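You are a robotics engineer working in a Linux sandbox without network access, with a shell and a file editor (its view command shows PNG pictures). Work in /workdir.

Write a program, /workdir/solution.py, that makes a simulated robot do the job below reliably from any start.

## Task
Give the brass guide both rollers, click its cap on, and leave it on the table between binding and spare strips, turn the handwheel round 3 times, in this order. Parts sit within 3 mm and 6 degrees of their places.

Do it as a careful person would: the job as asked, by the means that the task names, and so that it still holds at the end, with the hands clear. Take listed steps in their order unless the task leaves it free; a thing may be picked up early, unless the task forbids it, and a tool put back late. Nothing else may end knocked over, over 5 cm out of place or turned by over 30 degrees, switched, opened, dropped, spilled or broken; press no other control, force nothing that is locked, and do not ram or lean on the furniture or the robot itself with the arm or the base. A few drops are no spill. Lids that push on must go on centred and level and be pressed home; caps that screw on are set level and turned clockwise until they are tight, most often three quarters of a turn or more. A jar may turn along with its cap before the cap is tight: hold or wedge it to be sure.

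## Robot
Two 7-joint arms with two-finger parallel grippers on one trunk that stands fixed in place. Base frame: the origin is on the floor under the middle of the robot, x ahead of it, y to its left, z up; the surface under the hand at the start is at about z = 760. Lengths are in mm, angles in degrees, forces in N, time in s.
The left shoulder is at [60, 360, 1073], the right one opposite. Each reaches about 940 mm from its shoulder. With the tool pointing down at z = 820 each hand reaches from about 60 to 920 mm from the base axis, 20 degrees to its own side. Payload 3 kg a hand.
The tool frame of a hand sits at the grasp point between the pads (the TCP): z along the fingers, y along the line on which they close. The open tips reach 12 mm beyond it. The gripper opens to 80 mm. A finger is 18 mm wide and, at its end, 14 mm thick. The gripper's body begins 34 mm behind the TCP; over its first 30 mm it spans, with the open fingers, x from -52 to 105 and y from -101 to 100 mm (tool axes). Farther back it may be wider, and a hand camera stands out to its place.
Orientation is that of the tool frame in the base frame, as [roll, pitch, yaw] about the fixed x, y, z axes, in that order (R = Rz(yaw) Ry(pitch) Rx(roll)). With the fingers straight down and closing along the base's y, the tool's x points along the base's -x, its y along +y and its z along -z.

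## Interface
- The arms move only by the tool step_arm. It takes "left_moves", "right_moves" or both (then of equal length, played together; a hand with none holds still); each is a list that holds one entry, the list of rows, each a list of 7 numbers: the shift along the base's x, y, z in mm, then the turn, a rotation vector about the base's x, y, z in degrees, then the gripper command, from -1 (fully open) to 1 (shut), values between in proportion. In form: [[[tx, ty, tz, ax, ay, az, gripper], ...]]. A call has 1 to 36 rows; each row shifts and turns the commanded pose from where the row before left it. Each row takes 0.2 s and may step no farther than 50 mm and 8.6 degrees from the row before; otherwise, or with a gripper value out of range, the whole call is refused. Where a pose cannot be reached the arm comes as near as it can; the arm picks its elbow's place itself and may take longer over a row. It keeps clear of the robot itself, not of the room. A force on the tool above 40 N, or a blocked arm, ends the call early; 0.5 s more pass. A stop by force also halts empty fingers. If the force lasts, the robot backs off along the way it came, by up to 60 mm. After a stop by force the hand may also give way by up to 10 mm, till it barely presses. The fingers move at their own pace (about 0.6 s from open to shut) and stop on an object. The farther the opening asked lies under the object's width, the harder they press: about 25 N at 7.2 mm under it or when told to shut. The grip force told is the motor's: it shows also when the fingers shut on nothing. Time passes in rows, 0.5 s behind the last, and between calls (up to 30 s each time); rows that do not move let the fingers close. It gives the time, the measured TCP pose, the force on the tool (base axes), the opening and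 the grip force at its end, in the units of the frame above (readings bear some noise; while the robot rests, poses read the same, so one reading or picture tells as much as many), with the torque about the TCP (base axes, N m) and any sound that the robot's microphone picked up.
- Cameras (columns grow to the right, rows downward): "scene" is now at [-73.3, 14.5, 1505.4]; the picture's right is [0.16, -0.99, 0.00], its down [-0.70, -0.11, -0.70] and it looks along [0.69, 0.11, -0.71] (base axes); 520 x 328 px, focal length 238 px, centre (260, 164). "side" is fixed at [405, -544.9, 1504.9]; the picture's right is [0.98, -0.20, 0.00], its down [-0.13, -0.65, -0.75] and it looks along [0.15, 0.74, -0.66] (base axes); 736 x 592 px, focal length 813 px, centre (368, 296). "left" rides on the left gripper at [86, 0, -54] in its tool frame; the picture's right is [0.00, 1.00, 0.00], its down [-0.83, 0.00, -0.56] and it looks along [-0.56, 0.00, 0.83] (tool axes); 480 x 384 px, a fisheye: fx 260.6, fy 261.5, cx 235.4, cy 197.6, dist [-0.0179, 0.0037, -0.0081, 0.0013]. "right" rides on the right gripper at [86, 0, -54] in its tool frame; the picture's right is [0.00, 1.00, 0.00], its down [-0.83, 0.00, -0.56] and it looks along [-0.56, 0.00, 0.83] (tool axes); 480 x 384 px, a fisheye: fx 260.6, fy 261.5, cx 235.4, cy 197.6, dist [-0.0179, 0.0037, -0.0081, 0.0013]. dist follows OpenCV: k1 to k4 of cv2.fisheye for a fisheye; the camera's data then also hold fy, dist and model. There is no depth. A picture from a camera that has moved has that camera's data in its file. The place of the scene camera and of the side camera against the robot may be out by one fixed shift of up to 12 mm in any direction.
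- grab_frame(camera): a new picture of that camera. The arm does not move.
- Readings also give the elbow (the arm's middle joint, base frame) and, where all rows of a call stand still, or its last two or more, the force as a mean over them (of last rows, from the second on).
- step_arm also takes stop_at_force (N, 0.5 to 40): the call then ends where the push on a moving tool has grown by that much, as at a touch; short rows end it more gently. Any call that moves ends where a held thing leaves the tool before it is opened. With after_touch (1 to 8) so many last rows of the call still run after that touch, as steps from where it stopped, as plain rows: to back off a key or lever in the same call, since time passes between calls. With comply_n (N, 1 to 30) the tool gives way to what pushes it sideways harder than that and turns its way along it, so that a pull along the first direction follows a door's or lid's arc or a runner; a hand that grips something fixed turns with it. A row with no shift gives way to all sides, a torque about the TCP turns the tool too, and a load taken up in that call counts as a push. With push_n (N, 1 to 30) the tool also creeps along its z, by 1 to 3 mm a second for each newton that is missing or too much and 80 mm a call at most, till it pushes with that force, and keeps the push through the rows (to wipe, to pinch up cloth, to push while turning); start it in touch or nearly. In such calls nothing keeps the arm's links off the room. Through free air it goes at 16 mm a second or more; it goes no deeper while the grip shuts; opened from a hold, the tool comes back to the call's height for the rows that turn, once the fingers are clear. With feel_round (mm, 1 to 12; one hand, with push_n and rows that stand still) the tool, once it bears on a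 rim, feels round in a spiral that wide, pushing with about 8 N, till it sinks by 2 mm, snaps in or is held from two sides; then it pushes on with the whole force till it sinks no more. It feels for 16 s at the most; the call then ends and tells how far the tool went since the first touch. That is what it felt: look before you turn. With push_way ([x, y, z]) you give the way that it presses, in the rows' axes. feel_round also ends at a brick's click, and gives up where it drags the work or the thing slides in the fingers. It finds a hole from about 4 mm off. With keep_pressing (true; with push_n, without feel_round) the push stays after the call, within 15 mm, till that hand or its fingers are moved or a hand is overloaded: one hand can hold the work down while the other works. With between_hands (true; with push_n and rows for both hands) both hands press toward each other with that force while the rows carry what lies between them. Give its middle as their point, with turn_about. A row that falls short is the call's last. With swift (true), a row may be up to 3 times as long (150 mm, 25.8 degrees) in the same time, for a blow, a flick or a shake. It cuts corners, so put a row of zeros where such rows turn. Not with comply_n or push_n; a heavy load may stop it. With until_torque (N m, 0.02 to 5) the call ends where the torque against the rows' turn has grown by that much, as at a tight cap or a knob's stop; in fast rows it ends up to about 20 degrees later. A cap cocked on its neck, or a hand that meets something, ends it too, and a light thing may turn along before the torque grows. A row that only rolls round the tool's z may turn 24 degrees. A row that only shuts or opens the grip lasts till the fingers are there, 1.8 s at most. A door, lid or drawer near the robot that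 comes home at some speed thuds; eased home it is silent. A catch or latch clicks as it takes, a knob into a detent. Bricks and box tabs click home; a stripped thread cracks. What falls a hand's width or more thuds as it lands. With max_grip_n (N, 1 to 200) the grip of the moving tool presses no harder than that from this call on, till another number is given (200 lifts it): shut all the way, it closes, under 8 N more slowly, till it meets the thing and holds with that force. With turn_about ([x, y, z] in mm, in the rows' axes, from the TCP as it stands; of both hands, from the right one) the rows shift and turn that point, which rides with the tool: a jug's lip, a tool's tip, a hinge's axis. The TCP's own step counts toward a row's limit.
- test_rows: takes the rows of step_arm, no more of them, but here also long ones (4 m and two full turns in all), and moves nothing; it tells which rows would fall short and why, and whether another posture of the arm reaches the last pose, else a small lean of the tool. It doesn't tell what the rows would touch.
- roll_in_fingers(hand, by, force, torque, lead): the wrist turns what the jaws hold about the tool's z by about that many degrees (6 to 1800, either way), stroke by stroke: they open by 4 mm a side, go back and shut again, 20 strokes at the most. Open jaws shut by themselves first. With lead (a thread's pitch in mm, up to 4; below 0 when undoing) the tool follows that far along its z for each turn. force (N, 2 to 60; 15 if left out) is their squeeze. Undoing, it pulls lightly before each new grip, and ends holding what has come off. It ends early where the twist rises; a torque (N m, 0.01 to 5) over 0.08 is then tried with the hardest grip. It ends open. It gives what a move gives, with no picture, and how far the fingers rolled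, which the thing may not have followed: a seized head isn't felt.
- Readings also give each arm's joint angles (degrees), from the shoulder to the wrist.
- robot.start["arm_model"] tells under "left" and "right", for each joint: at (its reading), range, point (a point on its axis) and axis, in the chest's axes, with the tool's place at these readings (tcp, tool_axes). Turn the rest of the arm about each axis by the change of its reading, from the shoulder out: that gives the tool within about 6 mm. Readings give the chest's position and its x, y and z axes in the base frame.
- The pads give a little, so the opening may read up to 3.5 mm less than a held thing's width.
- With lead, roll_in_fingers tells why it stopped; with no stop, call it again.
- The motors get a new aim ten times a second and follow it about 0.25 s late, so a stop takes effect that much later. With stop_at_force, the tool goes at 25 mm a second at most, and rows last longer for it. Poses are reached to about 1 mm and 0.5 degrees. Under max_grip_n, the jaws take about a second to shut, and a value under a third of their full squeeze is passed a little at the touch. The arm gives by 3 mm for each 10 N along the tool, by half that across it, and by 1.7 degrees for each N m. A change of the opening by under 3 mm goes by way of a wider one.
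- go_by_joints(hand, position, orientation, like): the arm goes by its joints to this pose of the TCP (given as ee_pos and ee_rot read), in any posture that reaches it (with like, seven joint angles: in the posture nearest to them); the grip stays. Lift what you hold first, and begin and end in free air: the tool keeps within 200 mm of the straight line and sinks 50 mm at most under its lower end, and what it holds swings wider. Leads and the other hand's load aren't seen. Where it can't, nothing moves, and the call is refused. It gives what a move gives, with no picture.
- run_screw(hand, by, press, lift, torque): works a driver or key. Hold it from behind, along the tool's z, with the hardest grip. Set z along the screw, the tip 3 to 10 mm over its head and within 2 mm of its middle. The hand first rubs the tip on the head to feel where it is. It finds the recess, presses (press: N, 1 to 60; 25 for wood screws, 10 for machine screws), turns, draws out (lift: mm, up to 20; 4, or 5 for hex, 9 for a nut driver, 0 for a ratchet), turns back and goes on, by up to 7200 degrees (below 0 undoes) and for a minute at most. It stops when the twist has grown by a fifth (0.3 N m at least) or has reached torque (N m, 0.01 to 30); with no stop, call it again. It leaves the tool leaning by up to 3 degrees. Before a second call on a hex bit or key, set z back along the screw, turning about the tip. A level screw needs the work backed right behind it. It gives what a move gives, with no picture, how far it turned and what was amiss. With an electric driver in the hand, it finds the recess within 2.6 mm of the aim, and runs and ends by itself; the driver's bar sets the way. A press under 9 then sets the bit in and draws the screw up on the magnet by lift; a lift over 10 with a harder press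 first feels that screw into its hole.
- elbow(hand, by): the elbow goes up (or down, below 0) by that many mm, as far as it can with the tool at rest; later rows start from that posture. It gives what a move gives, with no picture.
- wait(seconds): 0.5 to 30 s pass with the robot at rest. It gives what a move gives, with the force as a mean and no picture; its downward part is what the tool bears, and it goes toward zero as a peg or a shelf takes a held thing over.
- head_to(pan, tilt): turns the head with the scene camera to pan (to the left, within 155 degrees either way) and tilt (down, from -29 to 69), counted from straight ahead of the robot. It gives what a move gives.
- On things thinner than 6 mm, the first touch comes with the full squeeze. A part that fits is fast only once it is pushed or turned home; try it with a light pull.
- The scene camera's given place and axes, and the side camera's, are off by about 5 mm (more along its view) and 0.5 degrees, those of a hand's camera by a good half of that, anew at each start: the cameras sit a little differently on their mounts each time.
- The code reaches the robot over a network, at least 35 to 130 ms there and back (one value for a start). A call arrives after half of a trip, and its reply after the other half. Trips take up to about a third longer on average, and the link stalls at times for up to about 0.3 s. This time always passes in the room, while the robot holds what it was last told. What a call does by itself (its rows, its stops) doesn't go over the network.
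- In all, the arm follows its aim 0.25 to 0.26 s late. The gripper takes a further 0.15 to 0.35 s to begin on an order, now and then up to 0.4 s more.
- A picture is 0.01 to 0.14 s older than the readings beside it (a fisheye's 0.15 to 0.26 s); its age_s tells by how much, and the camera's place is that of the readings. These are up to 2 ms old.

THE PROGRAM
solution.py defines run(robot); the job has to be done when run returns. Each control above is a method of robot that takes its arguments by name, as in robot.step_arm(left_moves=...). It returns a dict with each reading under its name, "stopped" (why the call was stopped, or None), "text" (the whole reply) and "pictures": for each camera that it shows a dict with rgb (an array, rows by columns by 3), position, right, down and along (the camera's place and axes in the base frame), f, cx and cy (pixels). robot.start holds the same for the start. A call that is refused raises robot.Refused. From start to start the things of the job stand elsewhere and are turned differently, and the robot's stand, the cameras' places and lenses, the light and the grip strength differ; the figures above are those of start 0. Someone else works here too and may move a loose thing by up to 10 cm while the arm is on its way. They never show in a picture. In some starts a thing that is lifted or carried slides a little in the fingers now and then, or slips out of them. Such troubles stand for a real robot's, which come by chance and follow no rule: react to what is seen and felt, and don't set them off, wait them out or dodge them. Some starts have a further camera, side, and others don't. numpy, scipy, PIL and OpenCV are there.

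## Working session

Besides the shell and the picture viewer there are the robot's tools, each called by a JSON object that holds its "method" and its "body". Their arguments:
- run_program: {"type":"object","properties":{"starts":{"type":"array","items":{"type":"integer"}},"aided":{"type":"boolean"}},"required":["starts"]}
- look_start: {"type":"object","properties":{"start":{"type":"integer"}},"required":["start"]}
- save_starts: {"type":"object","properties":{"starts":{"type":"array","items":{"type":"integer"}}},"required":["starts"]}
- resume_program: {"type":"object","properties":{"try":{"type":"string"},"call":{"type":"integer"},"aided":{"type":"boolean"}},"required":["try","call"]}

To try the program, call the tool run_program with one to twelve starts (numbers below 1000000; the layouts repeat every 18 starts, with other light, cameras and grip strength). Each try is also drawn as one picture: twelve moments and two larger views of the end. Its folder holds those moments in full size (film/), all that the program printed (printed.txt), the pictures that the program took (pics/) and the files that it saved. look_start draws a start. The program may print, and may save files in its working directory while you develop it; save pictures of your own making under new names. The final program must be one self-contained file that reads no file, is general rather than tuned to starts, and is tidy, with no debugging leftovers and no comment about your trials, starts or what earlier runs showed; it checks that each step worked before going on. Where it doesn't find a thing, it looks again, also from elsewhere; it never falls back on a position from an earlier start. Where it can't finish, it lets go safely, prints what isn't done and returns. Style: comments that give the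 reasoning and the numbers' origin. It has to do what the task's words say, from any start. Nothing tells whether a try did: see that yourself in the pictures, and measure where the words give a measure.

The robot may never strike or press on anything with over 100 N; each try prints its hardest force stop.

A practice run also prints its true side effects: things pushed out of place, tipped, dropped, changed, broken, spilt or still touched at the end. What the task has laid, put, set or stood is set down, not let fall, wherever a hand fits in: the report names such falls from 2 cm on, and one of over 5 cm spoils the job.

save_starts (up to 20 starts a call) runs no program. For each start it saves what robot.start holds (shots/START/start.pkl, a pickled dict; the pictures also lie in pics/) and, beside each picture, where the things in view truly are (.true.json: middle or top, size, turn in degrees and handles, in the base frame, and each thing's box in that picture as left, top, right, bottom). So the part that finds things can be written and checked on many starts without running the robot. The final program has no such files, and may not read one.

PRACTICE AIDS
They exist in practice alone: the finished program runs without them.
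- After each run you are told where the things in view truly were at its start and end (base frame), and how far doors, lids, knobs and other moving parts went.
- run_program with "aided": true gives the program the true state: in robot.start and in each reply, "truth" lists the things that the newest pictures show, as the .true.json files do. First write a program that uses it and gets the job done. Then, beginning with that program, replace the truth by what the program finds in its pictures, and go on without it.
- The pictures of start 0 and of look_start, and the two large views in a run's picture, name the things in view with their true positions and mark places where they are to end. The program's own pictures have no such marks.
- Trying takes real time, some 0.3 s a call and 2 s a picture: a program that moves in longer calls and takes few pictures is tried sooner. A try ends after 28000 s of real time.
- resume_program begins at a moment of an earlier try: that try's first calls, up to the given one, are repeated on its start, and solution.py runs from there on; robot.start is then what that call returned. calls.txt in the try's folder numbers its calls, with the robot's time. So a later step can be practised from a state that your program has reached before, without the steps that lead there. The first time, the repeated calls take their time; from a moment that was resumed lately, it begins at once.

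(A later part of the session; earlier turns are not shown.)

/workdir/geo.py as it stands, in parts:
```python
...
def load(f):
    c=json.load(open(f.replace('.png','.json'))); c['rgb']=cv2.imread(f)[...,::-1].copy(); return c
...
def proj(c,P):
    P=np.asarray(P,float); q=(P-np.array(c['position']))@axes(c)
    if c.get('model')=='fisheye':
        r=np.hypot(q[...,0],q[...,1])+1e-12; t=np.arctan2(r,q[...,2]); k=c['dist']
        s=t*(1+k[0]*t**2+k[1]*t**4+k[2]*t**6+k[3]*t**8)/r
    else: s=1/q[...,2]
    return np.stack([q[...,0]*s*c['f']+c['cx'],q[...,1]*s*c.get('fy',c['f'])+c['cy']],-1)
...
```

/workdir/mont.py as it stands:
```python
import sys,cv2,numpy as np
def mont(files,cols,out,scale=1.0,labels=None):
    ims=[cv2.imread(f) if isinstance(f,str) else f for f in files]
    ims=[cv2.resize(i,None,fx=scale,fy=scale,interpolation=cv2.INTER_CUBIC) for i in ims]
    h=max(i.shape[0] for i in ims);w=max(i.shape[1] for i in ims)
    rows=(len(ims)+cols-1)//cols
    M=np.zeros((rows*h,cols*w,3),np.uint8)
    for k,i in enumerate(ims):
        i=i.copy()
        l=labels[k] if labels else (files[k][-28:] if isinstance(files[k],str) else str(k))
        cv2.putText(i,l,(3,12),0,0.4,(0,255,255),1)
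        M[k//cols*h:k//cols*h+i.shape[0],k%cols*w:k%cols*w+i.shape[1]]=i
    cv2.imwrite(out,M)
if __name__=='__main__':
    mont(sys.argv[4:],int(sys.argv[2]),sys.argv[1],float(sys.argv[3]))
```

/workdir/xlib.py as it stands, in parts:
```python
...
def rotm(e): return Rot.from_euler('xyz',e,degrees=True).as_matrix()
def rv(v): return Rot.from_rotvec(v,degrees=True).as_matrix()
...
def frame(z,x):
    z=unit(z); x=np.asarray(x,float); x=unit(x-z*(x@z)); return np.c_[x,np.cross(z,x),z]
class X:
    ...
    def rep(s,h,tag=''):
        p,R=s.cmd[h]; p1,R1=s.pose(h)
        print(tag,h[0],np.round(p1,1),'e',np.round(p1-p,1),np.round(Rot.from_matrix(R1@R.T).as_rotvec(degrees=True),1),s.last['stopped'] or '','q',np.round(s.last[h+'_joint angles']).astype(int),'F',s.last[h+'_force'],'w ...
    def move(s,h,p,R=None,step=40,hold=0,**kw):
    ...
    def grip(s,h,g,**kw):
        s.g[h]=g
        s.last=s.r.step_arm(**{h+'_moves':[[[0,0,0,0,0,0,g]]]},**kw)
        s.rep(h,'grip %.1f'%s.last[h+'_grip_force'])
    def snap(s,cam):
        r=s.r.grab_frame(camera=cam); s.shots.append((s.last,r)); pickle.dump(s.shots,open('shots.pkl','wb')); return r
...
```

{"method": "run_program", "body": {"starts": [0], "aided": true}}

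```text
start 0: the program ran to its end; ended at 43 s after 41 calls; force stops 1, the hardest at 40 N; side effects: none; picture: runs/003_start0/film.png
truly, at the start (base frame, mm): table between binding and spare strips top [856.0, 332.0, 760.0], turned -135.0 degrees; brass guide middle [643.0, 113.0, 777.0], turned -159.0 degrees; guide roller middle [549.0, 57.0, 765.0], turned -114.0 degrees; guide roller middle [497.0, 6.0, 765.0], turned -121.0 degrees; guide cap middle [618.0, -73.0, 768.0], turned -143.0 degrees; handwheel middle [698.0, -16.0, 962.0], turned to 0.0 degrees (shut 0.0, open 360.0); bobbin winder latch middle [752.0, 1.0, 1020.0], turned to -35.0 degrees (shut -35.0, open 10.0); speed dial middle [710.0, 53.0, 1037.0], turned to 0.0 degrees (shut -90.0, open 90.0); bobbin winder spindle middle [771.0, 28.0, 1014.0], turned to 0.0 degrees (shut 0.0, open 360.0); counter reset button middle [740.0, 75.0, 1025.0], slid to -0.0 (shut 0.0, open 3.0); red thread cone middle [760.0, -286.0, 890.0], turned -135.0 degrees; stitch length dial middle [713.0, 86.0, 928.0], turned to -15.0 degrees (shut -105.0, open 105.0); needle lamp switch middle [836.0, 129.0, 1015.0], turned to -40.0 degrees (shut -40.0, open 40.0); oil can middle [551.0, -254.0, 853.0], turned -35.0 degrees; reverse lever middle [709.0, 87.0, 868.0], turned to -0.0 degrees (shut 0.0, open 25.0); empty bobbin middle [659.0, -122.0, 768.0], turned -135.0 degrees
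truly, at the end (base frame, mm): brass guide middle [643.0, 113.0, 777.0], turned -159.0 degrees; guide roller middle [549.0, 57.0, 765.0], turned -114.0 degrees; guide roller middle [497.0, 6.0, 765.0], turned -121.0 degrees; guide cap middle [618.0, -73.0, 768.0], turned -143.0 degrees; handwheel middle [698.0, -16.0, 962.0], turned to 2.2 degrees (shut 0.0, open 360.0); bobbin winder latch middle [752.0, 1.0, 1020.0], turned to -35.0 degrees (shut -35.0, open 10.0); speed dial middle [710.0, 53.0, 1037.0], turned to 0.0 degrees (shut -90.0, open 90.0); bobbin winder spindle middle [771.0, 28.0, 1014.0], turned to 0.0 degrees (shut 0.0, open 360.0); stitch length dial middle [713.0, 86.0, 928.0], turned to -15.0 degrees (shut -105.0, open 105.0); reverse lever middle [709.0, 87.0, 868.0], turned to -0.0 degrees (shut 0.0, open 25.0); white bobbin middle [684.0, -91.0, 768.0], turned -135.0 degrees; empty bobbin middle [659.0, -122.0, 768.0], turned -135.0 degrees; black bobbin middle [710.0, -113.0, 768.0], turned -135.0 degrees; bobbin tray middle [672.0, -134.0, 768.0], turned -129.0 degrees; red bobbin middle [689.0, -143.0, 768.0], turned -135.0 degrees; needle lamp switch middle [836.0, 129.0, 1015.0], turned to -40.0 degrees (shut -40.0, open 40.0)
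truly, parts that move: handwheel turns from 0 (shut) to 360 (open) degrees: 0 at the start, 0 to 2.2 on the way, 2.2 at the end; bobbin winder latch turns from -35 (shut) to 10 (open) degrees: -35 at the start, -35 to -35 on the way, -35 at the end; speed dial turns from -90 (shut) to 90 (open) degrees: 0 at the start, 0 to 0 on the way, 0 at the end; bobbin winder spindle turns from 0 (shut) to 360 (open) degrees: 0 at the start, 0 to 0 on the way, 0 at the end; counter reset button slides from 0 (shut) to 3 (open) mm: -0 at the start, -0 to -0 on the way, -0 at the end; stitch length dial turns from -105 (shut) to 105 (open) degrees: -15 at the start, -15 to -15 on the way, -15 at the end; needle lamp switch turns from -40 (shut) to 40 (open) degrees: -40 at the start, -40 to -40 on the way, -40 at the end; reverse lever turns from 0 (shut) to 25 (open) degrees: -0 at the start, -0 to -0 on the way, -0 at the end
31  -6] F [0.9, -0.2, 0.6] w 79.9 21.9
wait l [555.3  52.6 799.6] e [-0.3 -0.1 -0.4] [0.2 0.5 0.1]  q [ 21  32  11 119 -11  31  -6] F [-0.7, 0.5, -0.7] w 79.9 22.9
[0.3, 0, 0]  l [555.3  52.6 799.6] e [-0.6 -0.1 -0.4] [0.2 0.5 0.1]  q [ 21  32  11 119 -11  31  -6] F [0.4, -0.4, -0.2] w 79.9 23.8
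[0.3, 0, 0]  l [555.3  52.6 799.6] e [-0.9 -0.1 -0.4] [0.2 0.5 0.1]  q [ 21  32  11 119 -11  31  -6] F [-0.8, -0.8, 0.3] w 79.9 24.5
[0.3, 0, 0]  l [555.6  53.1 800.1] e [-0.9  0.4  0.1] [0.2 0.5 0.1]  q [ 20  32  11 119 -11  31  -6] F [0.4, 0.0, -1.5] w 79.9 25.4
[-0.3, 0, 0]  l [555.6  54.  800. ] e [-0.6  1.3  0. ] [0.2 0.5 0.1]  q [ 20  32  11 119 -11  31  -6] F [0.2, 0.1, -0.3] w 79.9 26.1
[-0.3, 0, 0]  l [555.6  54.1 800. ] e [-0.3  1.4  0. ] [0.2 0.5 0.1]  q [ 20  32  11 119 -11  31  -6] F [0.0, 0.2, -0.5] w 79.9 26.9
[0, 0.5, 0]  l [555.6  54.1 800. ] e [-0.3  0.9  0. ] [0.2 0.5 0.1]  q [ 20  32  11 119 -11  31  -6] F [-0.1, -0.2, -0.4] w 79.9 27.6
[0, 0.5, 0]  l [555.4  54.9 800.1] e [-0.5  1.2  0.1] [0.2 0.5 0.1]  q [ 20  32  11 119 -11  31  -6] F [-0.4, 0.4, -0.1] w 79.9 28.4
[0, -1, 0]  l [554.7  52.8 800.1] e [-1.2  0.1  0.1] [0.2 0.5 0.1]  q [ 21  32  11 119 -11  31  -6] F [-0.5, -0.1, 0.3] w 79.9 29.1
[0, 0, 0.5]  l [555.6  52.9 800. ] e [-0.3  0.2 -0.5] [0.2 0.5 0.1]  q [ 20  32  11 119 -11  31  -6] F [-0.4, -1.1, -0.1] w 79.9 29.9
[0, 0, -0.5]  l [555.5  53.  798.9] e [-0.4  0.3 -1.1] [0.2 0.5 0.1]  q [ 21  32  11 119 -11  31  -6] F [0.5, -0.9, 0.0] w 79.9 30.6
[0, 0, -10]  l [554.9  52.8 789. ] e [-1.   0.1 -1. ] [0.2 0.5 0.1]  q [ 21  33  10 118 -11  30  -5] F [-0.1, -0.1, 0.2] w 79.9 31.4
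[0, 0, 10]  l [555.4  52.  799.5] e [-0.5 -0.7 -0.5] [0.1 0.4 0.1]  q [ 21  32  11 119 -11  31  -6] F [-0.8, 0.3, -0.4] w 79.9 32.1
wait l [555.7  52.5 799.7] e [-0.2 -0.2 -0.3] [0.1 0.4 0. ]  q [ 21  32  11 119 -11  31  -6] F [0.6, 0.5, 0.0] w 79.9 34.7
 l [520.4  18.9 897.6] e [ 0.2  1.5 -2.4] [0.2 0.4 0.1]  q [ 22  19  15 122  -7  40  -3] F [-0.1, -0.1, -0.2] w 79.9 35.8
 l [504.9   2.2 996.4] e [-1.2 -1.  -3.6] [0.1 0.3 0. ]  q [ 22   9  17 119  -3  53  -4] F [0.6, 0.4, 0.1] w 79.9 37.0
 l [ 590.2  -39.1 1009.7] e [-0.7  0.1 -0.3] [-0.3  0.1 -0.1]  q [ 49  26   0  97 -54  71 119] F [-0.2, 0.4, -0.3] w 79.9 40.5
 l [ 647.   -64.8 1007.5] e [-0.5  2.7 -2.5] [-0.3  0.1 -0.1]  q [ 48  37  -1  81 -52  73 113] F [-0.5, 0.1, -0.9] w 79.9 41.9
 l [663.1 -48.7 993.9] e [-2.1  1.1 -1.1] [-0.3  0.1 -0.1]  q [ 46  38  -2  82 -53  70 113] F [-1.0, 0.1, 0.6] w 79.9 43.1
```

```bash
cd /workdir; head -14 runs/003_start0/printed.txt; ls runs/003_start0/pics/*.png;  python3 mont.py v/a.png 3 1 $(ls runs/003_start0/pics/*left.png | tail -10 | sed 1d)
```

```text
 r [ 329.3 -400.9 1198.3] e [-0.7 -0.9 -1.7] [ 0.2 -0.2  0. ]  q [  4 -53  -8 144  -6  89  -1] F [-0.3, -0.4, -1.0] w 79.9 2.6
 l [476.3 116.2 998.6] e [-1.5 -0.2 -1.4] [ 0.1 -0.3 -0.1]  q [ 17  -6  13 137   1  49 -16] F [-0.3, -0.5, -0.3] w 79.9 4.5
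 l [583.8  22.8 870.6] e [-0.1 -1.6  0.6] [ 0.1 -0.2  0.1]  q [ 21  28  12 111  -9  41  -6] F [0.1, -0.3, -0.6] w 79.9 6.5
 l [570.3   9.5 850.9] e [ 0.6 -0.8  0.9] [-0. -0. -0.]  q [ 31  30   3 112  -3  38  41] F [0.6, 0.6, 0.5] w 79.9 8.9
 l [570.8  38.8 849.9] e [ 1.1  0.2 -0.1] [ 0.1 -0.2 -0. ]  q [ 11  30  21 115 -17  38 -51] F [-0.3, 0.0, 0.4] w 79.9 12.5
 l [541.9  38.1 850.9] e [ 0.5 -0.5  0.9] [ 0.1 -0.1  0.2]  q [  4  28  29 120 -23  37 -86] F [-0.3, -0.4, 0.2] w 79.9 14.5
 l [555.7  54.  819.5] e [ 0.1  1.3 -0.5] [-0.  0. -0.]  q [ 20  29  11 120 -10  32  -6] F [0.4, 0.4, 0.0] w 79.9 17.9
 l [568.3  42.1 844.6] e [-1.4  3.5 -5.4] [-4.2 -4.2  0.2] stopped in row 5 (left hand): the force on the tool passed its limit at 40 N (the readings are from after the stop); the commanded pose is now the measured one q [ 25  39  10  93 -11  72  -5] F [0.4, 0.5, 0.3] w 79.9 19.4
 l [555.1  52.6 800.6] e [-0.5 -0.1  0.6] [0.2 0.4 0.1]  q [ 21  32  11 119 -11  31  -6] F [0.1, 0.5, 0.5] w 79.9 20.9
wait l [555.3  52.6 799.6] e [-0.3 -0.1 -0.4] [0.2 0.5 0.1]  q [ 21  32  11 119 -11  31  -6] F [0.9, -0.2, 0.6] w 79.9 21.9
wait l [555.3  52.6 799.6] e [-0.3 -0.1 -0.4] [0.2 0.5 0.1]  q [ 21  32  11 119 -11  31  -6] F [-0.7, 0.5, -0.7] w 79.9 22.9
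[0.3, 0, 0]  l [555.3  52.6 799.6] e [-0.6 -0.1 -0.4] [0.2 0.5 0.1]  q [ 21  32  11 119 -11  31  -6] F [0.4, -0.4, -0.2] w 79.9 23.8
[0.3, 0, 0]  l [555.3  52.6 799.6] e [-0.9 -0.1 -0.4] [0.2 0.5 0.1]  q [ 21  32  11 119 -11  31  -6] F [-0.8, -0.8, 0.3] w 79.9 24.5
[0.3, 0, 0]  l [555.6  53.1 800.1] e [-0.9  0.4  0.1] [0.2 0.5 0.1]  q [ 20  32  11 119 -11  31  -6] F [0.4, 0.0, -1.5] w 79.9 25.4
runs/003_start0/pics/000_left.png
runs/003_start0/pics/000_right.png
runs/003_start0/pics/000_scene.png
runs/003_start0/pics/000_side.png
runs/003_start0/pics/005_left.png
runs/003_start0/pics/007_left.png
runs/003_start0/pics/010_left.png
runs/003_start0/pics/012_left.png
runs/003_start0/pics/015_left.png
runs/003_start0/pics/017_left.png
runs/003_start0/pics/022_left.png
runs/003_start0/pics/042_left.png
runs/003_start0/pics/044_left.png
runs/003_start0/pics/046_left.png
runs/003_start0/pics/047_scene.png
runs/003_start0/pics/048_side.png
```

View /workdir/v/a.png

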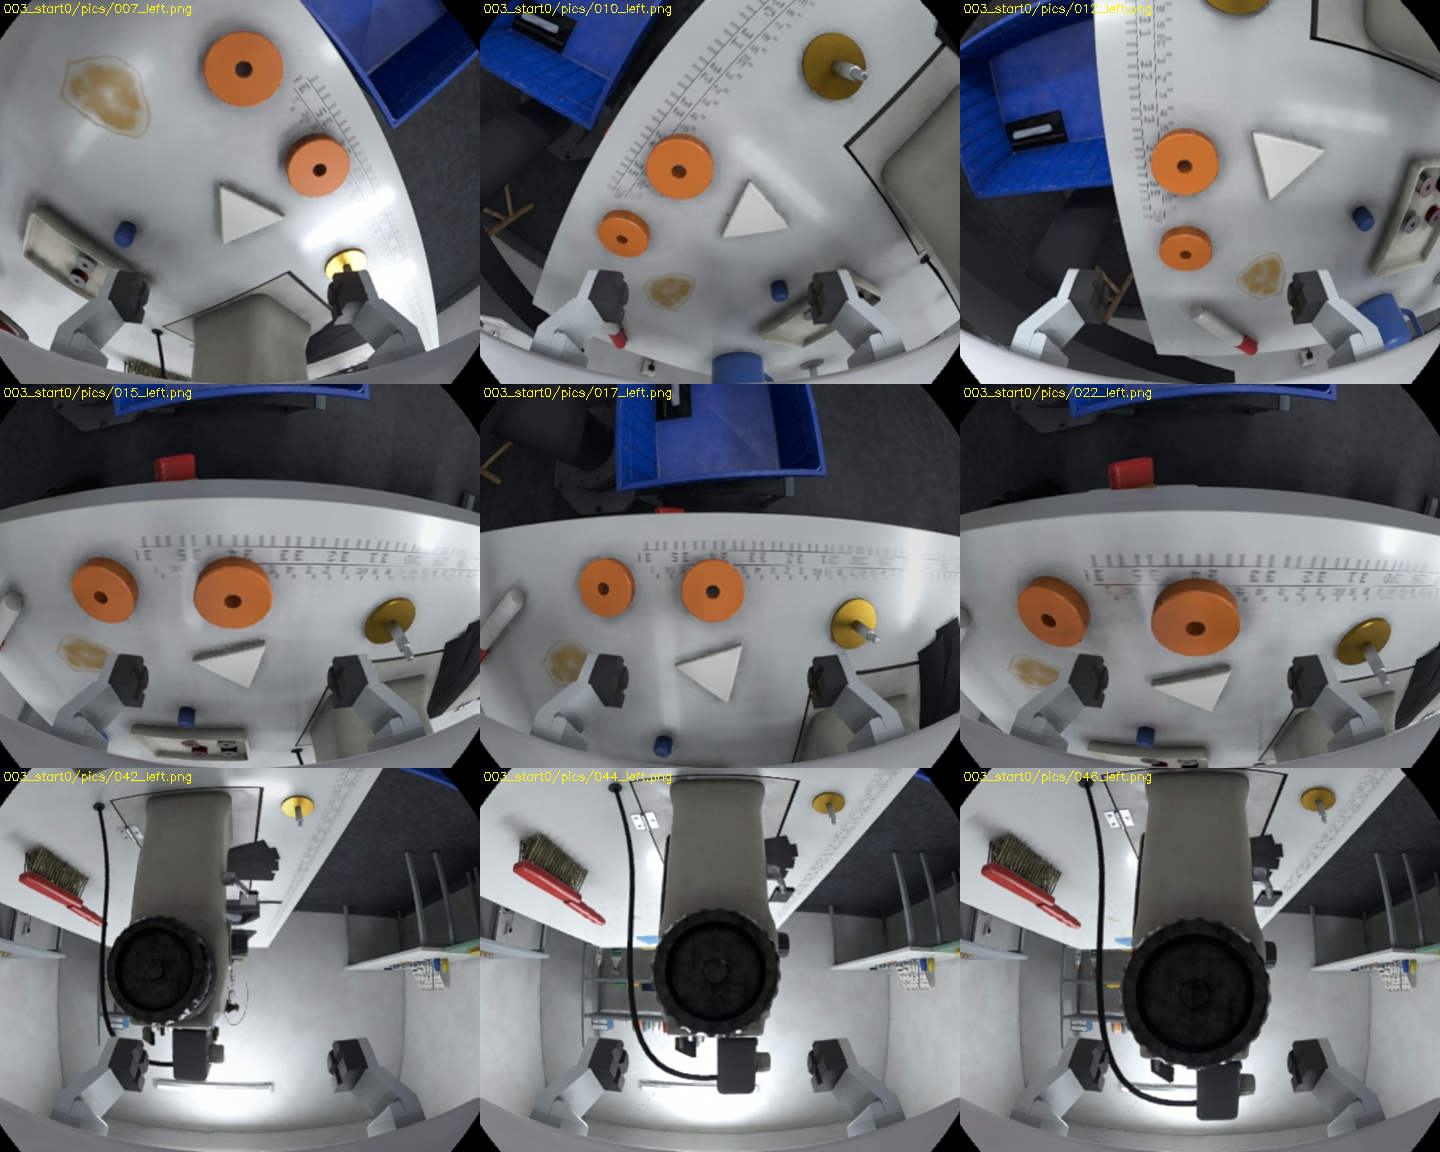

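```bash
cd /workdir; cat > vis0.py <<'E'
import numpy as np, cv2
from scipy.optimize import least_squares
from scipy.ndimage import map_coordinates
from scipy.spatial.transform import Rotation as Rot
from geo import load
Z=np.array([0,0,1.])
def unit(v): v=np.asarray(v,float); return v/np.linalg.norm(v,axis=-1,keepdims=True)
def turn(v): return Rot.from_rotvec(v,degrees=True).as_matrix()
class View:
    def __init__(s,pic,fix=np.zeros(6)):
        s.pic=pic; s.rgb=np.asarray(pic['rgb']).astype('f4'); s.set(fix)
        s.f=np.array([pic['f'],pic.get('fy',pic['f'])]); s.c=np.array([pic['cx'],pic['cy']])
        s.k=pic['dist'] if pic.get('model')=='fisheye' else None
    def set(s,fix):
        A=np.c_[s.pic['right'],s.pic['down'],s.pic['along']]
        s.o=np.array(s.pic['position'])+A@fix[:3]; s.A=A@turn(fix[3:6]); return s
    def px(s,P):
        q=(np.asarray(P,float)-s.o)@s.A
        r=np.hypot(q[...,0],q[...,1])+1e-9; t=np.arctan2(r,q[...,2]); k=s.k
        g=t*(1+k[0]*t**2+k[1]*t**4+k[2]*t**6+k[3]*t**8)/r
        return q[...,:2]*g[...,None]*s.f+s.c
def ring(v,c,r,z0,z1,n=48):
    a=np.linspace(0,2*np.pi,n,endpoint=False); N=np.c_[np.cos(a),np.sin(a),0*a]
    P=np.array([c[0],c[1],0])+r*N
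    near=np.einsum('ij,ij->i',v.o-P,N)>0
    return N,np.where(near,z0,z1)
def edges(v,F,P,N,reach):
    T=np.cross(Z,N); p=v.px(P); t=unit(v.px(P+.1*T)-p); n=np.c_[t[:,1],-t[:,0]]
    n*=np.sign(np.einsum('ij,ij->i',v.px(P+.1*N)-p,n))[:,None]
    s=np.arange(-reach-3,reach+3.01,.25); q=p[:,None]+s[None,:,None]*n[:,None]
    prof=map_coordinates(F,[q[...,1],q[...,0]],order=1,mode='nearest')
    from scipy.ndimage import gaussian_filter1d
    g=-gaussian_filter1d(prof,3,axis=1,order=1)*4
    i=g[:,12:-12].argmax(1)+12; k=np.arange(len(i))
    a,b,c=g[k,i-1],g[k,i],g[k,i+1]; d=np.clip((a-c)/(2*(a-2*b+c)-1e-9),-1,1)
    return p+n*(s[i]+.25*d)[:,None],n,b
if __name__=='__main__':
    import glob
    fs=[f'runs/003_start0/pics/{n:03d}_left.png' for n in (5,7,10,12,15,17,22)]+[f'runs/002_start0/pics/{n:03d}_left.png' for n in (18,20,22,25,27)]
    V=[View(load(f)) for f in fs]
    def unpack(x): return x[:6],x[6:12].reshape(3,2),x[12],x[13],x[14],x[15],x[16],x[17]
    x=np.r_[np.zeros(6),549,57,497,6,643,113,760,20,11,4.5,4,0]
    for it,reach in enumerate((10,5,3,2)):
        obs=[]
        fix,C,z,R,H,rh,hg,bias=unpack(x)
        for vi,v in enumerate(V):
            v.set(fix); F=v.rgb[...,0]-v.rgb[...,2]
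            for j in range(3):
                pc=v.px([*C[j],z])
                if not(30<pc[0]<450 and 25<pc[1]<300): continue
                N,top=ring(v,C[j],R,0,1)
                P=np.array([*C[j],z])+R*N+top[:,None]*Z*(H if j<2 else hg)
                e,n,b=edges(v,F,P,N,reach); ok=(b>0.4*np.median(b))&(e[:,1]>3)
                obs.append((vi,j,0,N[ok],top[ok],e[ok],n[ok]))
                if j<2 and it>0:
                    P=np.array([*C[j],z+H])+rh*N
                    e,n,b=edges(v,-v.rgb[...,0],P,N,2); ok=b>0.3*np.median(b)
                    obs.append((vi,j,1,N[ok],np.ones(ok.sum()),e[ok],n[ok]))
        def res(x,split=False):
            fix,C,z,R,H,rh,hg,bias=unpack(x); out=[]
            for vi,j,hole,N,top,e,n in obs:
                P=np.array([*C[j],z])+(rh if hole else R)*N+top[:,None]*Z*(H if j<2 else hg)
                out.append(np.einsum('ij,ij->i',V[vi].set(fix).px(P)-e,n)+bias*(1-hole))
            return out if split else np.concatenate(out+[fix/[10,10,10,1,1,1]])
        S=least_squares(res,x,loss='soft_l1',f_scale=.3); x=S.x
        print(np.round(x,2),np.median(abs(S.fun)))
    print(np.round(np.sqrt(np.diag(np.linalg.inv(S.jac.T@S.jac)))*.3,2))
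    for o,r in zip(obs,res(x,True)):
        A=np.c_[o[6],np.ones(len(r))]; print(o[:3],np.round(np.linalg.lstsq(A,r,rcond=None)[0],2),round(r.std(),2),end=' | ')
E
python3 vis0.py
```

```text
[-5.4000e-01 -3.7900e+00  2.1000e-01 -5.4000e-01 -2.5000e-01 -2.1000e-01
  5.5001e+02  5.6590e+01  4.9722e+02  5.2900e+00  6.4398e+02  1.1310e+02
  7.5912e+02  2.0270e+01  1.0330e+01  9.3900e+00  3.5900e+00 -1.2300e+00] 0.4488527196231753
[-7.2000e-01 -3.7400e+00  1.0000e-01 -5.5000e-01 -2.2000e-01 -3.3000e-01
  5.4995e+02  5.6610e+01  4.9726e+02  5.0700e+00  6.4368e+02  1.1325e+02
  7.5924e+02  2.0290e+01  1.0360e+01  9.1600e+00  3.6600e+00 -1.1100e+00] 0.6846926498483568
[-6.6000e-01 -3.6400e+00  2.0000e-02 -5.3000e-01 -2.3000e-01 -3.4000e-01
  5.4991e+02  5.6570e+01  4.9727e+02  5.0900e+00  6.4369e+02  1.1326e+02
  7.5932e+02  2.0350e+01  1.0400e+01  8.9300e+00  3.6700e+00 -1.1800e+00] 0.6679854000837332
[-5.2000e-01 -3.5800e+00 -1.3000e-01 -5.1000e-01 -2.7000e-01 -2.8000e-01
  5.4991e+02  5.6580e+01  4.9721e+02  5.1900e+00  6.4389e+02  1.1323e+02
  7.5935e+02  2.0380e+01  1.0420e+01  8.6300e+00  3.6500e+00 -1.1800e+00] 0.6582699168309727
[0.05 0.09 0.09 0.02 0.02 0.02 0.03 0.03 0.04 0.04 0.06 0.05 0.12 0.04
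 0.06 0.02 0.09 0.06]
(0, 0, 0) [ 0.39 -0.34  0.01] 0.47 | (0, 0, 1) [-0.87  0.41 -0.8 ] 1.19 | (0, 1, 0) [ 0.   -0.24 -0.03] 0.31 | (0, 1, 1) [-0.59  0.03 -0.26] 1.42 | (0, 2, 0) [ 0.1  -0.19  0.06] 0.37 | (1, 0, 0) [-0.35  0.46 -0.02] 0.62 | (1, 0, 1) [-0.75 -0.78 -0.2 ] 1.37 | (1, 1, 0) [-0.33  0.78 -0.2 ] 0.61 | (1, 1, 1) [ 0.21 -0.63 -0.61] 1.53 | (1, 2, 0) [-0.53 -0.19 -0.44] 0.76 | (2, 0, 0) [ 0.16  0.05 -0.01] 0.36 | (2, 0, 1) [ 0.72  0.44 -0.66] 1.5 | (2, 1, 0) [ 0.17 -0.15 -0.18] 0.29 | (2, 1, 1) [0.26 0.83 0.79] 1.23 | (2, 2, 0) [0.51 0.09 0.22] 0.45 | (3, 0, 0) [-0.34  0.2   0.09] 0.43 | (3, 0, 1) [-0.83  0.01 -0.79] 1.35 | (3, 1, 0) [-0.37  0.1  -0.21] 0.3 | (3, 1, 1) [0.25 0.12 0.71] 1.24 | (4, 0, 0) [0.25 0.6  0.  ] 0.52 | (4, 0, 1) [ 0.46  0.15 -0.69] 1.48 | (4, 1, 0) [ 0.41  0.5  -0.04] 0.45 | (4, 1, 1) [-0.33 -0.26 -0.44] 1.49 | (4, 2, 0) [0.2  0.15 0.04] 0.33 | (5, 0, 0) [ 0.56 -0.12 -0.23] 0.48 | (5, 0, 1) [ 0.08  1.05 -0.7 ] 1.51 | (5, 1, 0) [ 0.35  0.02 -0.01] 0.45 | (5, 1, 1) [-0.93  0.35  0.17] 1.45 | (5, 2, 0) [-0.63 -0.67 -0.12] 0.7 | (6, 0, 0) [0.49 0.03 0.05] 0.38 | (6, 0, 1) [-0.13 -0.53 -0.78] 1.56 | (6, 1, 0) [ 0.65 -0.05 -0.02] 0.48 | (6, 1, 1) [-0.67 -0.31 -0.25] 1.66 | (6, 2, 0) [-0.02 -0.29  0.04] 0.36 | (7, 0, 0) [-1.3  -0.12  0.05] 0.85 | (7, 0, 1) [-0.29  0.31 -0.79] 1.35 | (7, 1, 0) [-1.09 -0.48 -0.1 ] 0.76 | (7, 1, 1) [0.75 0.51 0.25] 1.31 | (7, 2, 0) [-0.81 -0.02  0.09] 0.59 | (8, 0, 0) [-0.1  -0.88  0.48] 0.77 | (8, 0, 1) [ 0.02 -0.04 -1.  ] 1.51 | (8, 1, 0) [ 0.05 -1.29  0.43] 0.78 | (8, 1, 1) [-0.46 -0.05 -0.7 ] 1.47 | (9, 0, 0) [-0.68  1.08  0.17] 1.14 | (9, 0, 1) [-0.03 -0.33  1.55] 0.24 | (9, 1, 0) [-0.41  1.16 -0.01] 1.13 | (9, 1, 1) [ 0.24 -1.28  0.83] 1.23 | (9, 2, 0) [-0.21  1.51 -0.29] 1.06 | (10, 0, 0) [ 0.32 -0.52  0.23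] 0.59 | (10, 0, 1) [-0.02 -0.02  1.49] 0.02 | (10, 1, 0) [ 0.22 -0.76  0.02] 0.66 | (10, 1, 1) [-0.79  0.51  0.87] 0.86 | (10, 2, 0) [ 0.81  0.78 -0.99] 1.06 | (11, 0, 0) [ 0.25 -0.43  0.35] 0.61 | (11, 0, 1) [-0.2  -0.2   1.63] 0.27 | (11, 1, 0) [ 0.17 -0.23  0.3 ] 0.59 | (11, 1, 1) [-0.38 -0.51  1.13] 0.64 | (11, 2, 0) [ 1.41 -0.27 -0.65] 0.9 | 
```

```bash
cd /workdir; sed -i 's/out+\[fix\/\[10,10,10,1,1,1\]\]/out+[fix\/[10,10,10,1,1,1],[rh-4.5]]/; s/+\[f.runs\/002_start0.*$//; s/^    for it,reach/    np.set_printoptions(suppress=True,linewidth=200)\n    for it,reach/' vis0.py; python3 vis0.py
```

```text
[ -0.05  -2.77   0.66  -0.26  -0.44  -0.24 549.93  56.37 497.32   5.27 643.86 112.62 759.57  19.94   9.93   4.5    2.56  -0.6 ] 0.24398400295014555
[ -0.34  -2.72   0.61  -0.29  -0.34  -0.27 549.87  56.28 497.4    5.2  643.65 112.62 759.53  20.17  10.44   4.29   3.25  -0.95] 0.21901341275685926
[ -0.34  -2.69   0.62  -0.28  -0.35  -0.26 549.87  56.27 497.41   5.21 643.68 112.6  759.52  20.17  10.46   4.29   3.27  -0.96] 0.2197498285819225
[ -0.34  -2.69   0.63  -0.29  -0.35  -0.26 549.86  56.27 497.41   5.21 643.68 112.59 759.51  20.17  10.46   4.29   3.27  -0.96] 0.2196353838251301
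[0.07 0.11 0.07 0.03 0.02 0.02 0.02 0.02 0.04 0.04 0.06 0.05 0.1  0.05 0.06 0.01 0.09 0.08]
(0, 0, 0) [ 0.01 -0.66  0.02] 0.56 | (0, 0, 1) [ 0.12 -0.52  0.02] 0.41 | (0, 1, 0) [-0.08 -0.55  0.01] 0.46 | (0, 1, 1) [ 0.05 -0.59  0.03] 0.42 | (0, 2, 0) [-0.13 -0.38  0.06] 0.43 | (1, 0, 0) [-0.26 -0.01  0.06] 0.45 | (1, 0, 1) [-0.21  0.08  0.05] 0.17 | (1, 1, 0) [-0.36  0.08 -0.23] 0.28 | (1, 1, 1) [-0.27  0.02 -0.01] 0.23 | (1, 2, 0) [-0.45 -0.15 -0.37] 0.75 | (2, 0, 0) [0.01 0.14 0.06] 0.37 | (2, 0, 1) [ 0.2   0.01 -0.08] 0.16 | (2, 1, 0) [ 0.08 -0.01 -0.03] 0.23 | (2, 1, 1) [ 0.09 -0.06  0.06] 0.11 | (2, 2, 0) [0.35 0.06 0.09] 0.35 | (3, 0, 0) [-0.05  0.16  0.16] 0.37 | (3, 0, 1) [-0.1   0.05 -0.09] 0.11 | (3, 1, 0) [-0.13  0.26 -0.02] 0.27 | (3, 1, 1) [-0.23  0.2   0.07] 0.24 | (4, 0, 0) [-0.22  0.57  0.14] 0.49 | (4, 0, 1) [-0.01  0.23  0.  ] 0.21 | (4, 1, 0) [0.03 0.39 0.09] 0.35 | (4, 1, 1) [ 0.07  0.28 -0.02] 0.21 | (4, 2, 0) [0.19 0.25 0.04] 0.37 | (5, 0, 0) [ 0.22 -0.04 -0.16] 0.31 | (5, 0, 1) [ 0.42 -0.    0.05] 0.32 | (5, 1, 0) [0.11 0.01 0.08] 0.38 | (5, 1, 1) [0.23 0.11 0.07] 0.2 | (5, 2, 0) [-0.65 -0.41 -0.07] 0.62 | (6, 0, 0) [-0.04  0.04  0.25] 0.22 | (6, 0, 1) [ 0.04 -0.34 -0.1 ] 0.28 | (6, 1, 0) [ 0.08 -0.19  0.14] 0.21 | (6, 1, 1) [ 0.17 -0.29  0.02] 0.27 | (6, 2, 0) [ 0.06 -0.14  0.04] 0.31 | 
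```

```bash
cd /workdir; cat > kin0.py <<'E'
import numpy as np,pickle
from scipy.spatial.transform import Rotation as Rot
from xlib import unit,frame,rv,rotm,U,W,Z
class Chain:
    def __init__(s,start,h):
        m=start['arm_model'][h]; C=np.array(start['chest axes']).T; o=np.array(start['chest position'])
        s.at=np.array(m['at']); s.lim=np.array(m['range']); s.pt=np.array(m['point'])@C.T+o; s.ax=np.array(m['axis'])@C.T
        s.ax/=np.linalg.norm(s.ax,axis=1)[:,None]
        s.tcp=C@m['tcp']+o; s.R=C@np.array(m['tool_axes']).T
    def fk(s,q):
        R=np.eye(3);t=np.zeros(3);P=[];A=[]
        for p,a,M in zip(s.pt,s.ax,rv(s.ax*(q-s.at)[:,None])):
            P.append(R@p+t);A.append(R@a); t=R@(p-M@p)+t; R=R@M
        return R@s.tcp+t,R@s.R,np.array(P),np.array(A)
    def ik(s,p,R,q,n=40):
        q=np.array(q,float)
        for _ in range(n):
            p1,R1,P,A=s.fk(q); e=np.r_[p-p1,200*Rot.from_matrix(R@R1.T).as_rotvec()]
            if np.linalg.norm(e)<.3: break
            J=np.r_[np.cross(A,p1-P).T,200*A.T]
            d=np.degrees(J.T@np.linalg.solve(J@J.T+100*np.eye(6),e)); d*=min(1,20/abs(d).max())
            q=np.clip(q+d,s.lim[:,0],s.lim[:,1])
        return q,np.linalg.norm(e)
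    def balls(s,q):
        p,R,P,A=s.fk(q)
        T=[(0,y,z,26) for y in (-76,-40,0,40,76) for z in (-58,-85)]+[(0,0,-115,44),(0,0,-150,46),(0,50,-125,36),(0,0,-200,50),(0,0,-243,50),(88,0,-56,24),(50,0,-80,16)]
        T=np.array(T,float); B=np.c_[T[:,:3]@R.T+p,T[:,3]]
        w=P[4]; f=A[4]*np.sign(A[4]@(P[3]-w))
        L=[(*w,55)]+[(*(w+k*A[5]*70+f*d),52) for k in (1,) for d in (0,70,140)]+[(*(w+f*d),60) for d in (200,280,360)]
        return np.r_[B,L]
if __name__=='__main__':
    import cv2
    from geo import *
    from mont import mont
    st=pickle.load(open('shots/0/start.pkl','rb')); sh=pickle.load(open('runs/003_start0/shots.pkl','rb'))
    c=Chain(st,'left')
    for last,_ in sh: 
        p,R,_,_=c.fk(np.array(last['left_joint angles'])); print(np.round(p-last['left_ee_pos'],1),np.round(Rot.from_matrix(R@rotm(last['left_ee_rot']).T).as_rotvec(degrees=True),2))
    out=[]
    for last,pic,h in [(sh[-1][0],sh[-1][1]['pictures']['side'],'left'),(st,st['pictures']['side'],'right')]:
        im=pic['rgb'][...,::-1].copy()
        for b in Chain(st,h).balls(np.array(last[h+'_joint angles'])):
            d=(b[:3]-pic['position'])@pic['along']
            cv2.circle(im,tuple(int(v) for v in proj(pic,b[:3])),int(b[3]/d*pic['f']),(0,0,255),1)
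        out.append(im)
    mont(out,2,'v/a.png')
E
python3 kin0.py
```

```text
[-0.3 -0.2 -0.2] [ 0.03  0.04 -0.05]
[-0.2  0.1 -0.3] [ 0.    0.03 -0.1 ]
[0.3 0.4 0. ] [-0.01 -0.03 -0.01]
[ 0.3  0.6 -0.2] [0.1  0.03 0.12]
[-0.   0.5 -0.5] [-0.    0.04  0.1 ]
[0.7 0.6 0.3] [-0.03 -0.07  0.01]
[0.7 0.3 0.5] [ 0.   -0.07  0.07]
[ 0.1  0.5 -0.4] [ 0.09 -0.05  0.03]
[ 0.2  0.5 -0.2] [0.09 0.06 0.03]
[0.4 0.4 0.6] [-0.01 -0.02 -0.02]
[0.4 0.4 0.6] [-0.01 -0.02 -0.02]
[0.4 0.4 0.6] [-0.01 -0.02 -0.02]
```

View /workdir/v/a.png

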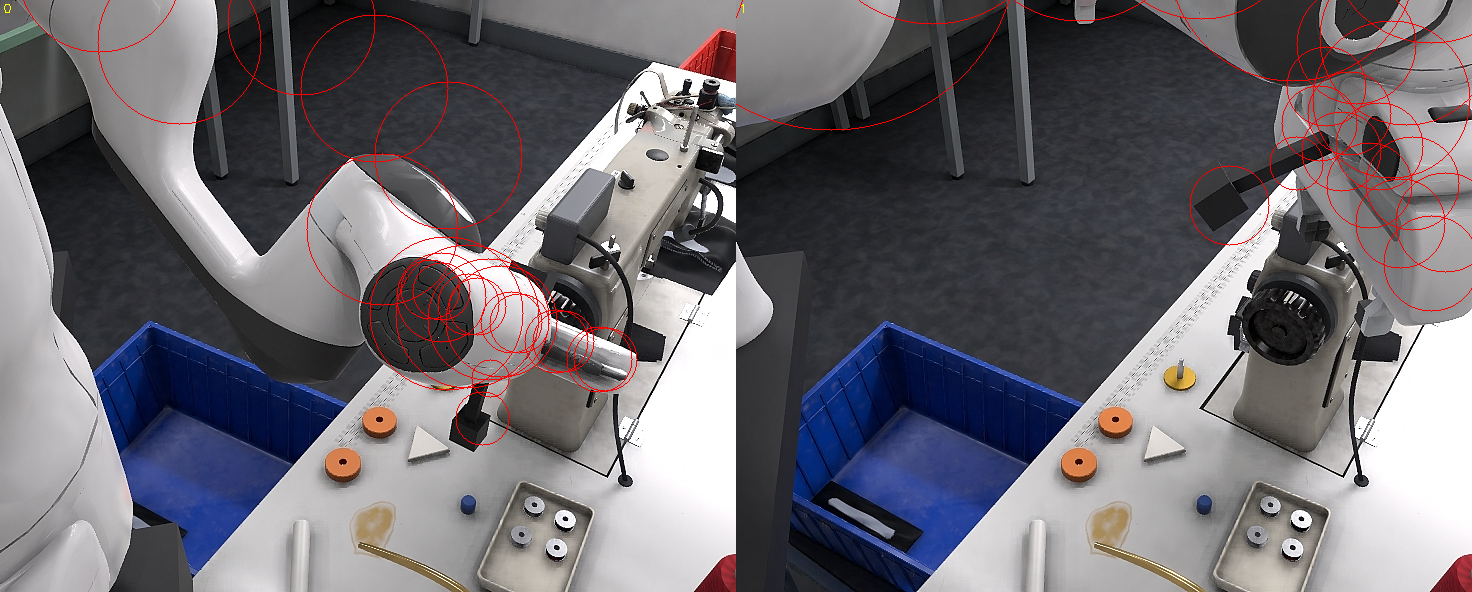

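```bash
cd /workdir; python3 - <<'E'
s=open('kin0.py').read()
s=s.replace("L=[(*w,55)]+[(*(w+k*A[5]*70+f*d),52) for k in (1,) for d in (0,70,140)]+[(*(w+f*d),60) for d in (200,280,360)]","L=[(*w,56)]+[(*(w-A[5]*a+f*d),r) for a,d,r in((80,0,52),(85,70,45),(60,140,48),(30,200,58),(0,280,60))]")
open('kin0.py','w').write(s)
E
cat > w0.py <<'E'
from kin0 import *
st=pickle.load(open('shots/0/start.pkl','rb'))
BOX=np.array([(35,150,-52,52,760,1012),(150,440,-50,50,900,1030),(36,142,-46,25,1010,1068),(21,35,-43,43,919,1005),(40,130,-88,-50,858,880),(60,112,-72,-50,903,953),(-999,999,-210,400,0,760),(15,35,20,100,760,1045)],float)
SP=np.array([(-265,97,800,40),(-265,97,835,40),(-265,97,870,20),(-265,90,900,6),(-265,70,925,6),(-265,45,937,6),(-266,20,942,6),(-266,-10,944,6),(-267,-36,944,6),(-145,234,900,45)]+[(-222,246,z,10) for z in range(800,1400,40)],float)
def clear(B,O):
    P=np.c_[(B[:,:3]-O)@U,(B[:,:3]-O)@W,B[:,2]]
    d=np.linalg.norm(np.maximum(np.maximum(BOX[None,:,0::2]-P[:,None],P[:,None]-BOX[None,:,1::2]),0),axis=2)-B[:,3:]
    e=np.linalg.norm(P[:,None]-SP[None,:,:3],axis=2)-SP[:,3]-B[:,3:]
    return d.min(),e.min()
for h in('left','right'):
  c=Chain(st,h)
  for O in ([697,-18,0],[767,-18,0],[661,89,0],[732,-53,0]):
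    O=np.array(O,float)
    for al in (35,):
      for cs in (1,-1):
        a=np.radians(al); R0=frame(U*np.cos(a)-Z*np.sin(a),-U*cs); p=O+962*Z-5*U
        q0=np.array(st[h+'_joint angles']);
        if h=='left': q0=np.array([40,30,0,90,-40,60,90 if cs==1 else -90.])
        elif cs==-1: q0[6]=-150
        res={}
        for sgn in(1,-1):
          q=q0
          for phi in range(0,sgn*151,sgn*30):
            q,e=c.ik(p,rv(-U*phi)@R0,q); res[phi]=(e,clear(c.balls(q),O),q)
        print(h[0],O[:2],al,cs,' '.join(f"{k}:"+('X' if v[0]>2 else f"{v[1][0]:.0f}/{v[1][1]:.0f}") for k,v in sorted(res.items()) if k>-100))
        if O[0]==697: print('     ',*[np.round(res[k][2]).astype(int) for k in(-30,0,60,120)])
E
python3 w0.py
```

```text
l [697. -18.] 35 1 -90:X -60:X -30:42/45 0:42/93 30:42/85 60:42/77 90:X 120:X 150:X
      [ 49  58  -8  55 -49  92  82] [ 49  42  -9  81 -55  67 115] [100  90 -78 106  41   9 119] [ 97  99 -94 108  75   5 119]
l [697. -18.] 35 -1 -90:X -60:X -30:-7/45 0:9/93 30:13/99 60:28/81 90:39/66 120:26/62 150:11/46
      [ 49  58  -8  55 -49  92 -98] [ 49  42  -9  81 -55  67 -65] [ 60  36 -25 101 -96  43  21] [  66   48  -27  100 -112   74   92]
l [767. -18.] 35 1 -90:X -60:X -30:X 0:42/75 30:42/85 60:42/77 90:X 120:X 150:X
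l [767. -18.] 35 -1 -90:X -60:X -30:X 0:9/75 30:13/98 60:28/81 90:39/66 120:26/62 150:11/51
l [661.  89.] 35 1 -90:42/-33 -60:42/17 -30:42/61 0:X 30:X 60:42/77 90:34/63 120:X 150:X
l [661.  89.] 35 -1 -90:-8/-33 -60:-9/20 -30:-7/65 0:9/108 30:13/99 60:28/81 90:39/67 120:26/62 150:X
l [732. -53.] 35 1 -90:X -60:X -30:X 0:42/80 30:42/85 60:42/77 90:X 120:X 150:X
l [732. -53.] 35 -1 -90:X -60:X -30:X 0:9/80 30:13/99 60:28/81 90:39/66 120:26/62 150:11/54
r [697. -18.] 35 1 -90:42/-31 -60:42/-28 -30:42/-15 0:42/-11 30:X 60:X 90:X 120:X 150:X
      [-34  58  68 116  11  -4 -40] [-17  43  51 118  13 -19 -49] [ 63  46 -33 117  22 -33 -50] [ 87  99 -73 104  58 -33 -59]
r [697. -18.] 35 -1 -90:-8/-10 -60:-9/-28 -30:-7/-19 0:9/-7 30:13/2 60:X 90:X 120:X 150:X
      [ -35   60   66  115  -11   -4 -201] [ -13   40   43  118   -5  -19 -209] [  78   59  -56  118    9  -33 -201] [  89   99  -82  109   56  -33 -209]
r [767. -18.] 35 1 -90:42/-31 -60:42/-27 -30:42/-13 0:42/-12 30:42/-22 60:X 90:X 120:X 150:X
r [767. -18.] 35 -1 -90:-8/-16 -60:-9/-31 -30:-7/-19 0:9/-7 30:13/2 60:X 90:X 120:X 150:X
r [661.  89.] 35 1 -90:X -60:42/-16 -30:42/-1 0:42/8 30:42/-8 60:42/-31 90:47/-16 120:X 150:X
r [661.  89.] 35 -1 -90:X -60:-9/-9 -30:-7/8 0:9/15 30:13/4 60:28/-3 90:39/-5 120:X 150:X
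r [732. -53.] 35 1 -90:42/-33 -60:42/-17 -30:42/-4 0:42/-5 30:42/-8 60:X 90:X 120:X 150:X
r [732. -53.] 35 -1 -90:-8/-12 -60:-9/-30 -30:-7/-19 0:9/-7 30:13/2 60:X 90:X 120:X 150:X
```

```bash
cd /workdir; cat > e3.py <<'E'
def run(robot):
    x=X(robot)
    O=np.array([697,-18,0.])
    def P(u,w,z): return O+u*U+w*W+z*Z
    h='left'
    x.move('right',[330,-400,1200])
    D=frame(-Z,-W)
    x.move(h,P(-60,-250,1000),D)
    rng=np.random.default_rng(0)
    for k in range(8):
        x.move(h,P(-50,-150,810)+rng.normal(0,8,3),D)
        n=12; amp=2.0 if k%2 else 3.5
        pts=[np.zeros(3)]+[amp*(1-i/n)*np.array([np.cos(2.1*i),np.sin(2.1*i),.7*(-1)**i]) for i in range(n)]+[np.zeros(3)]*3
        x.last=robot.step_arm(left_moves=[[[*map(float,d),0,0,0,-1] for d in np.diff(pts,axis=0)]]); x.rep(h,'dither')
    x.move(h,P(-60,-250,1000),D)
    a=np.radians(25); R0=frame(U*np.cos(a)-Z*np.sin(a),U)
    def Rw(phi): return rv(-U*phi)@R0
    x.move(h,P(-80,-200,1000),rv(Z*-90)@D)
    x.move(h,P(-80,-150,1000),Rw(30))
    x.move(h,P(-70,-20,970),Rw(75),hold=3); x.snap(h)
    x.move(h,P(-35,0,962),Rw(75),hold=3); x.snap(h)
    x.move(h,P(-35,0,962),Rw(20),hold=3); x.snap(h)
    x.move(h,P(-3,0,962),Rw(20),hold=3,step=4,stop_at_force=5); x.snap(h)
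    x.grip(h,1,max_grip_n=15)
    x.last=robot.wait(seconds=1); x.rep(h); print(x.last['text'])
    x.snap('side')
    for phi in (50,80,110,140):
        x.move(h,x.cmd[h][0],Rw(phi),hold=2); print(x.last['left_wrist_torque'],[t['now'] for t in x.last['truth'] if t['name']=='handwheel'])
    x.snap(h);x.snap('side')
    x.grip(h,-1)
    x.move(h,P(-45,0,962),step=10)
    x.move(h,P(-60,-200,1000),Rw(60)); 
    x.move(h,P(60,-260,1060),frame(W,Z*-1)); x.snap(h)
E
cat xlib.py e3.py > solution.py; sed -i '$d' solution.py
```

```text
(no output)
```

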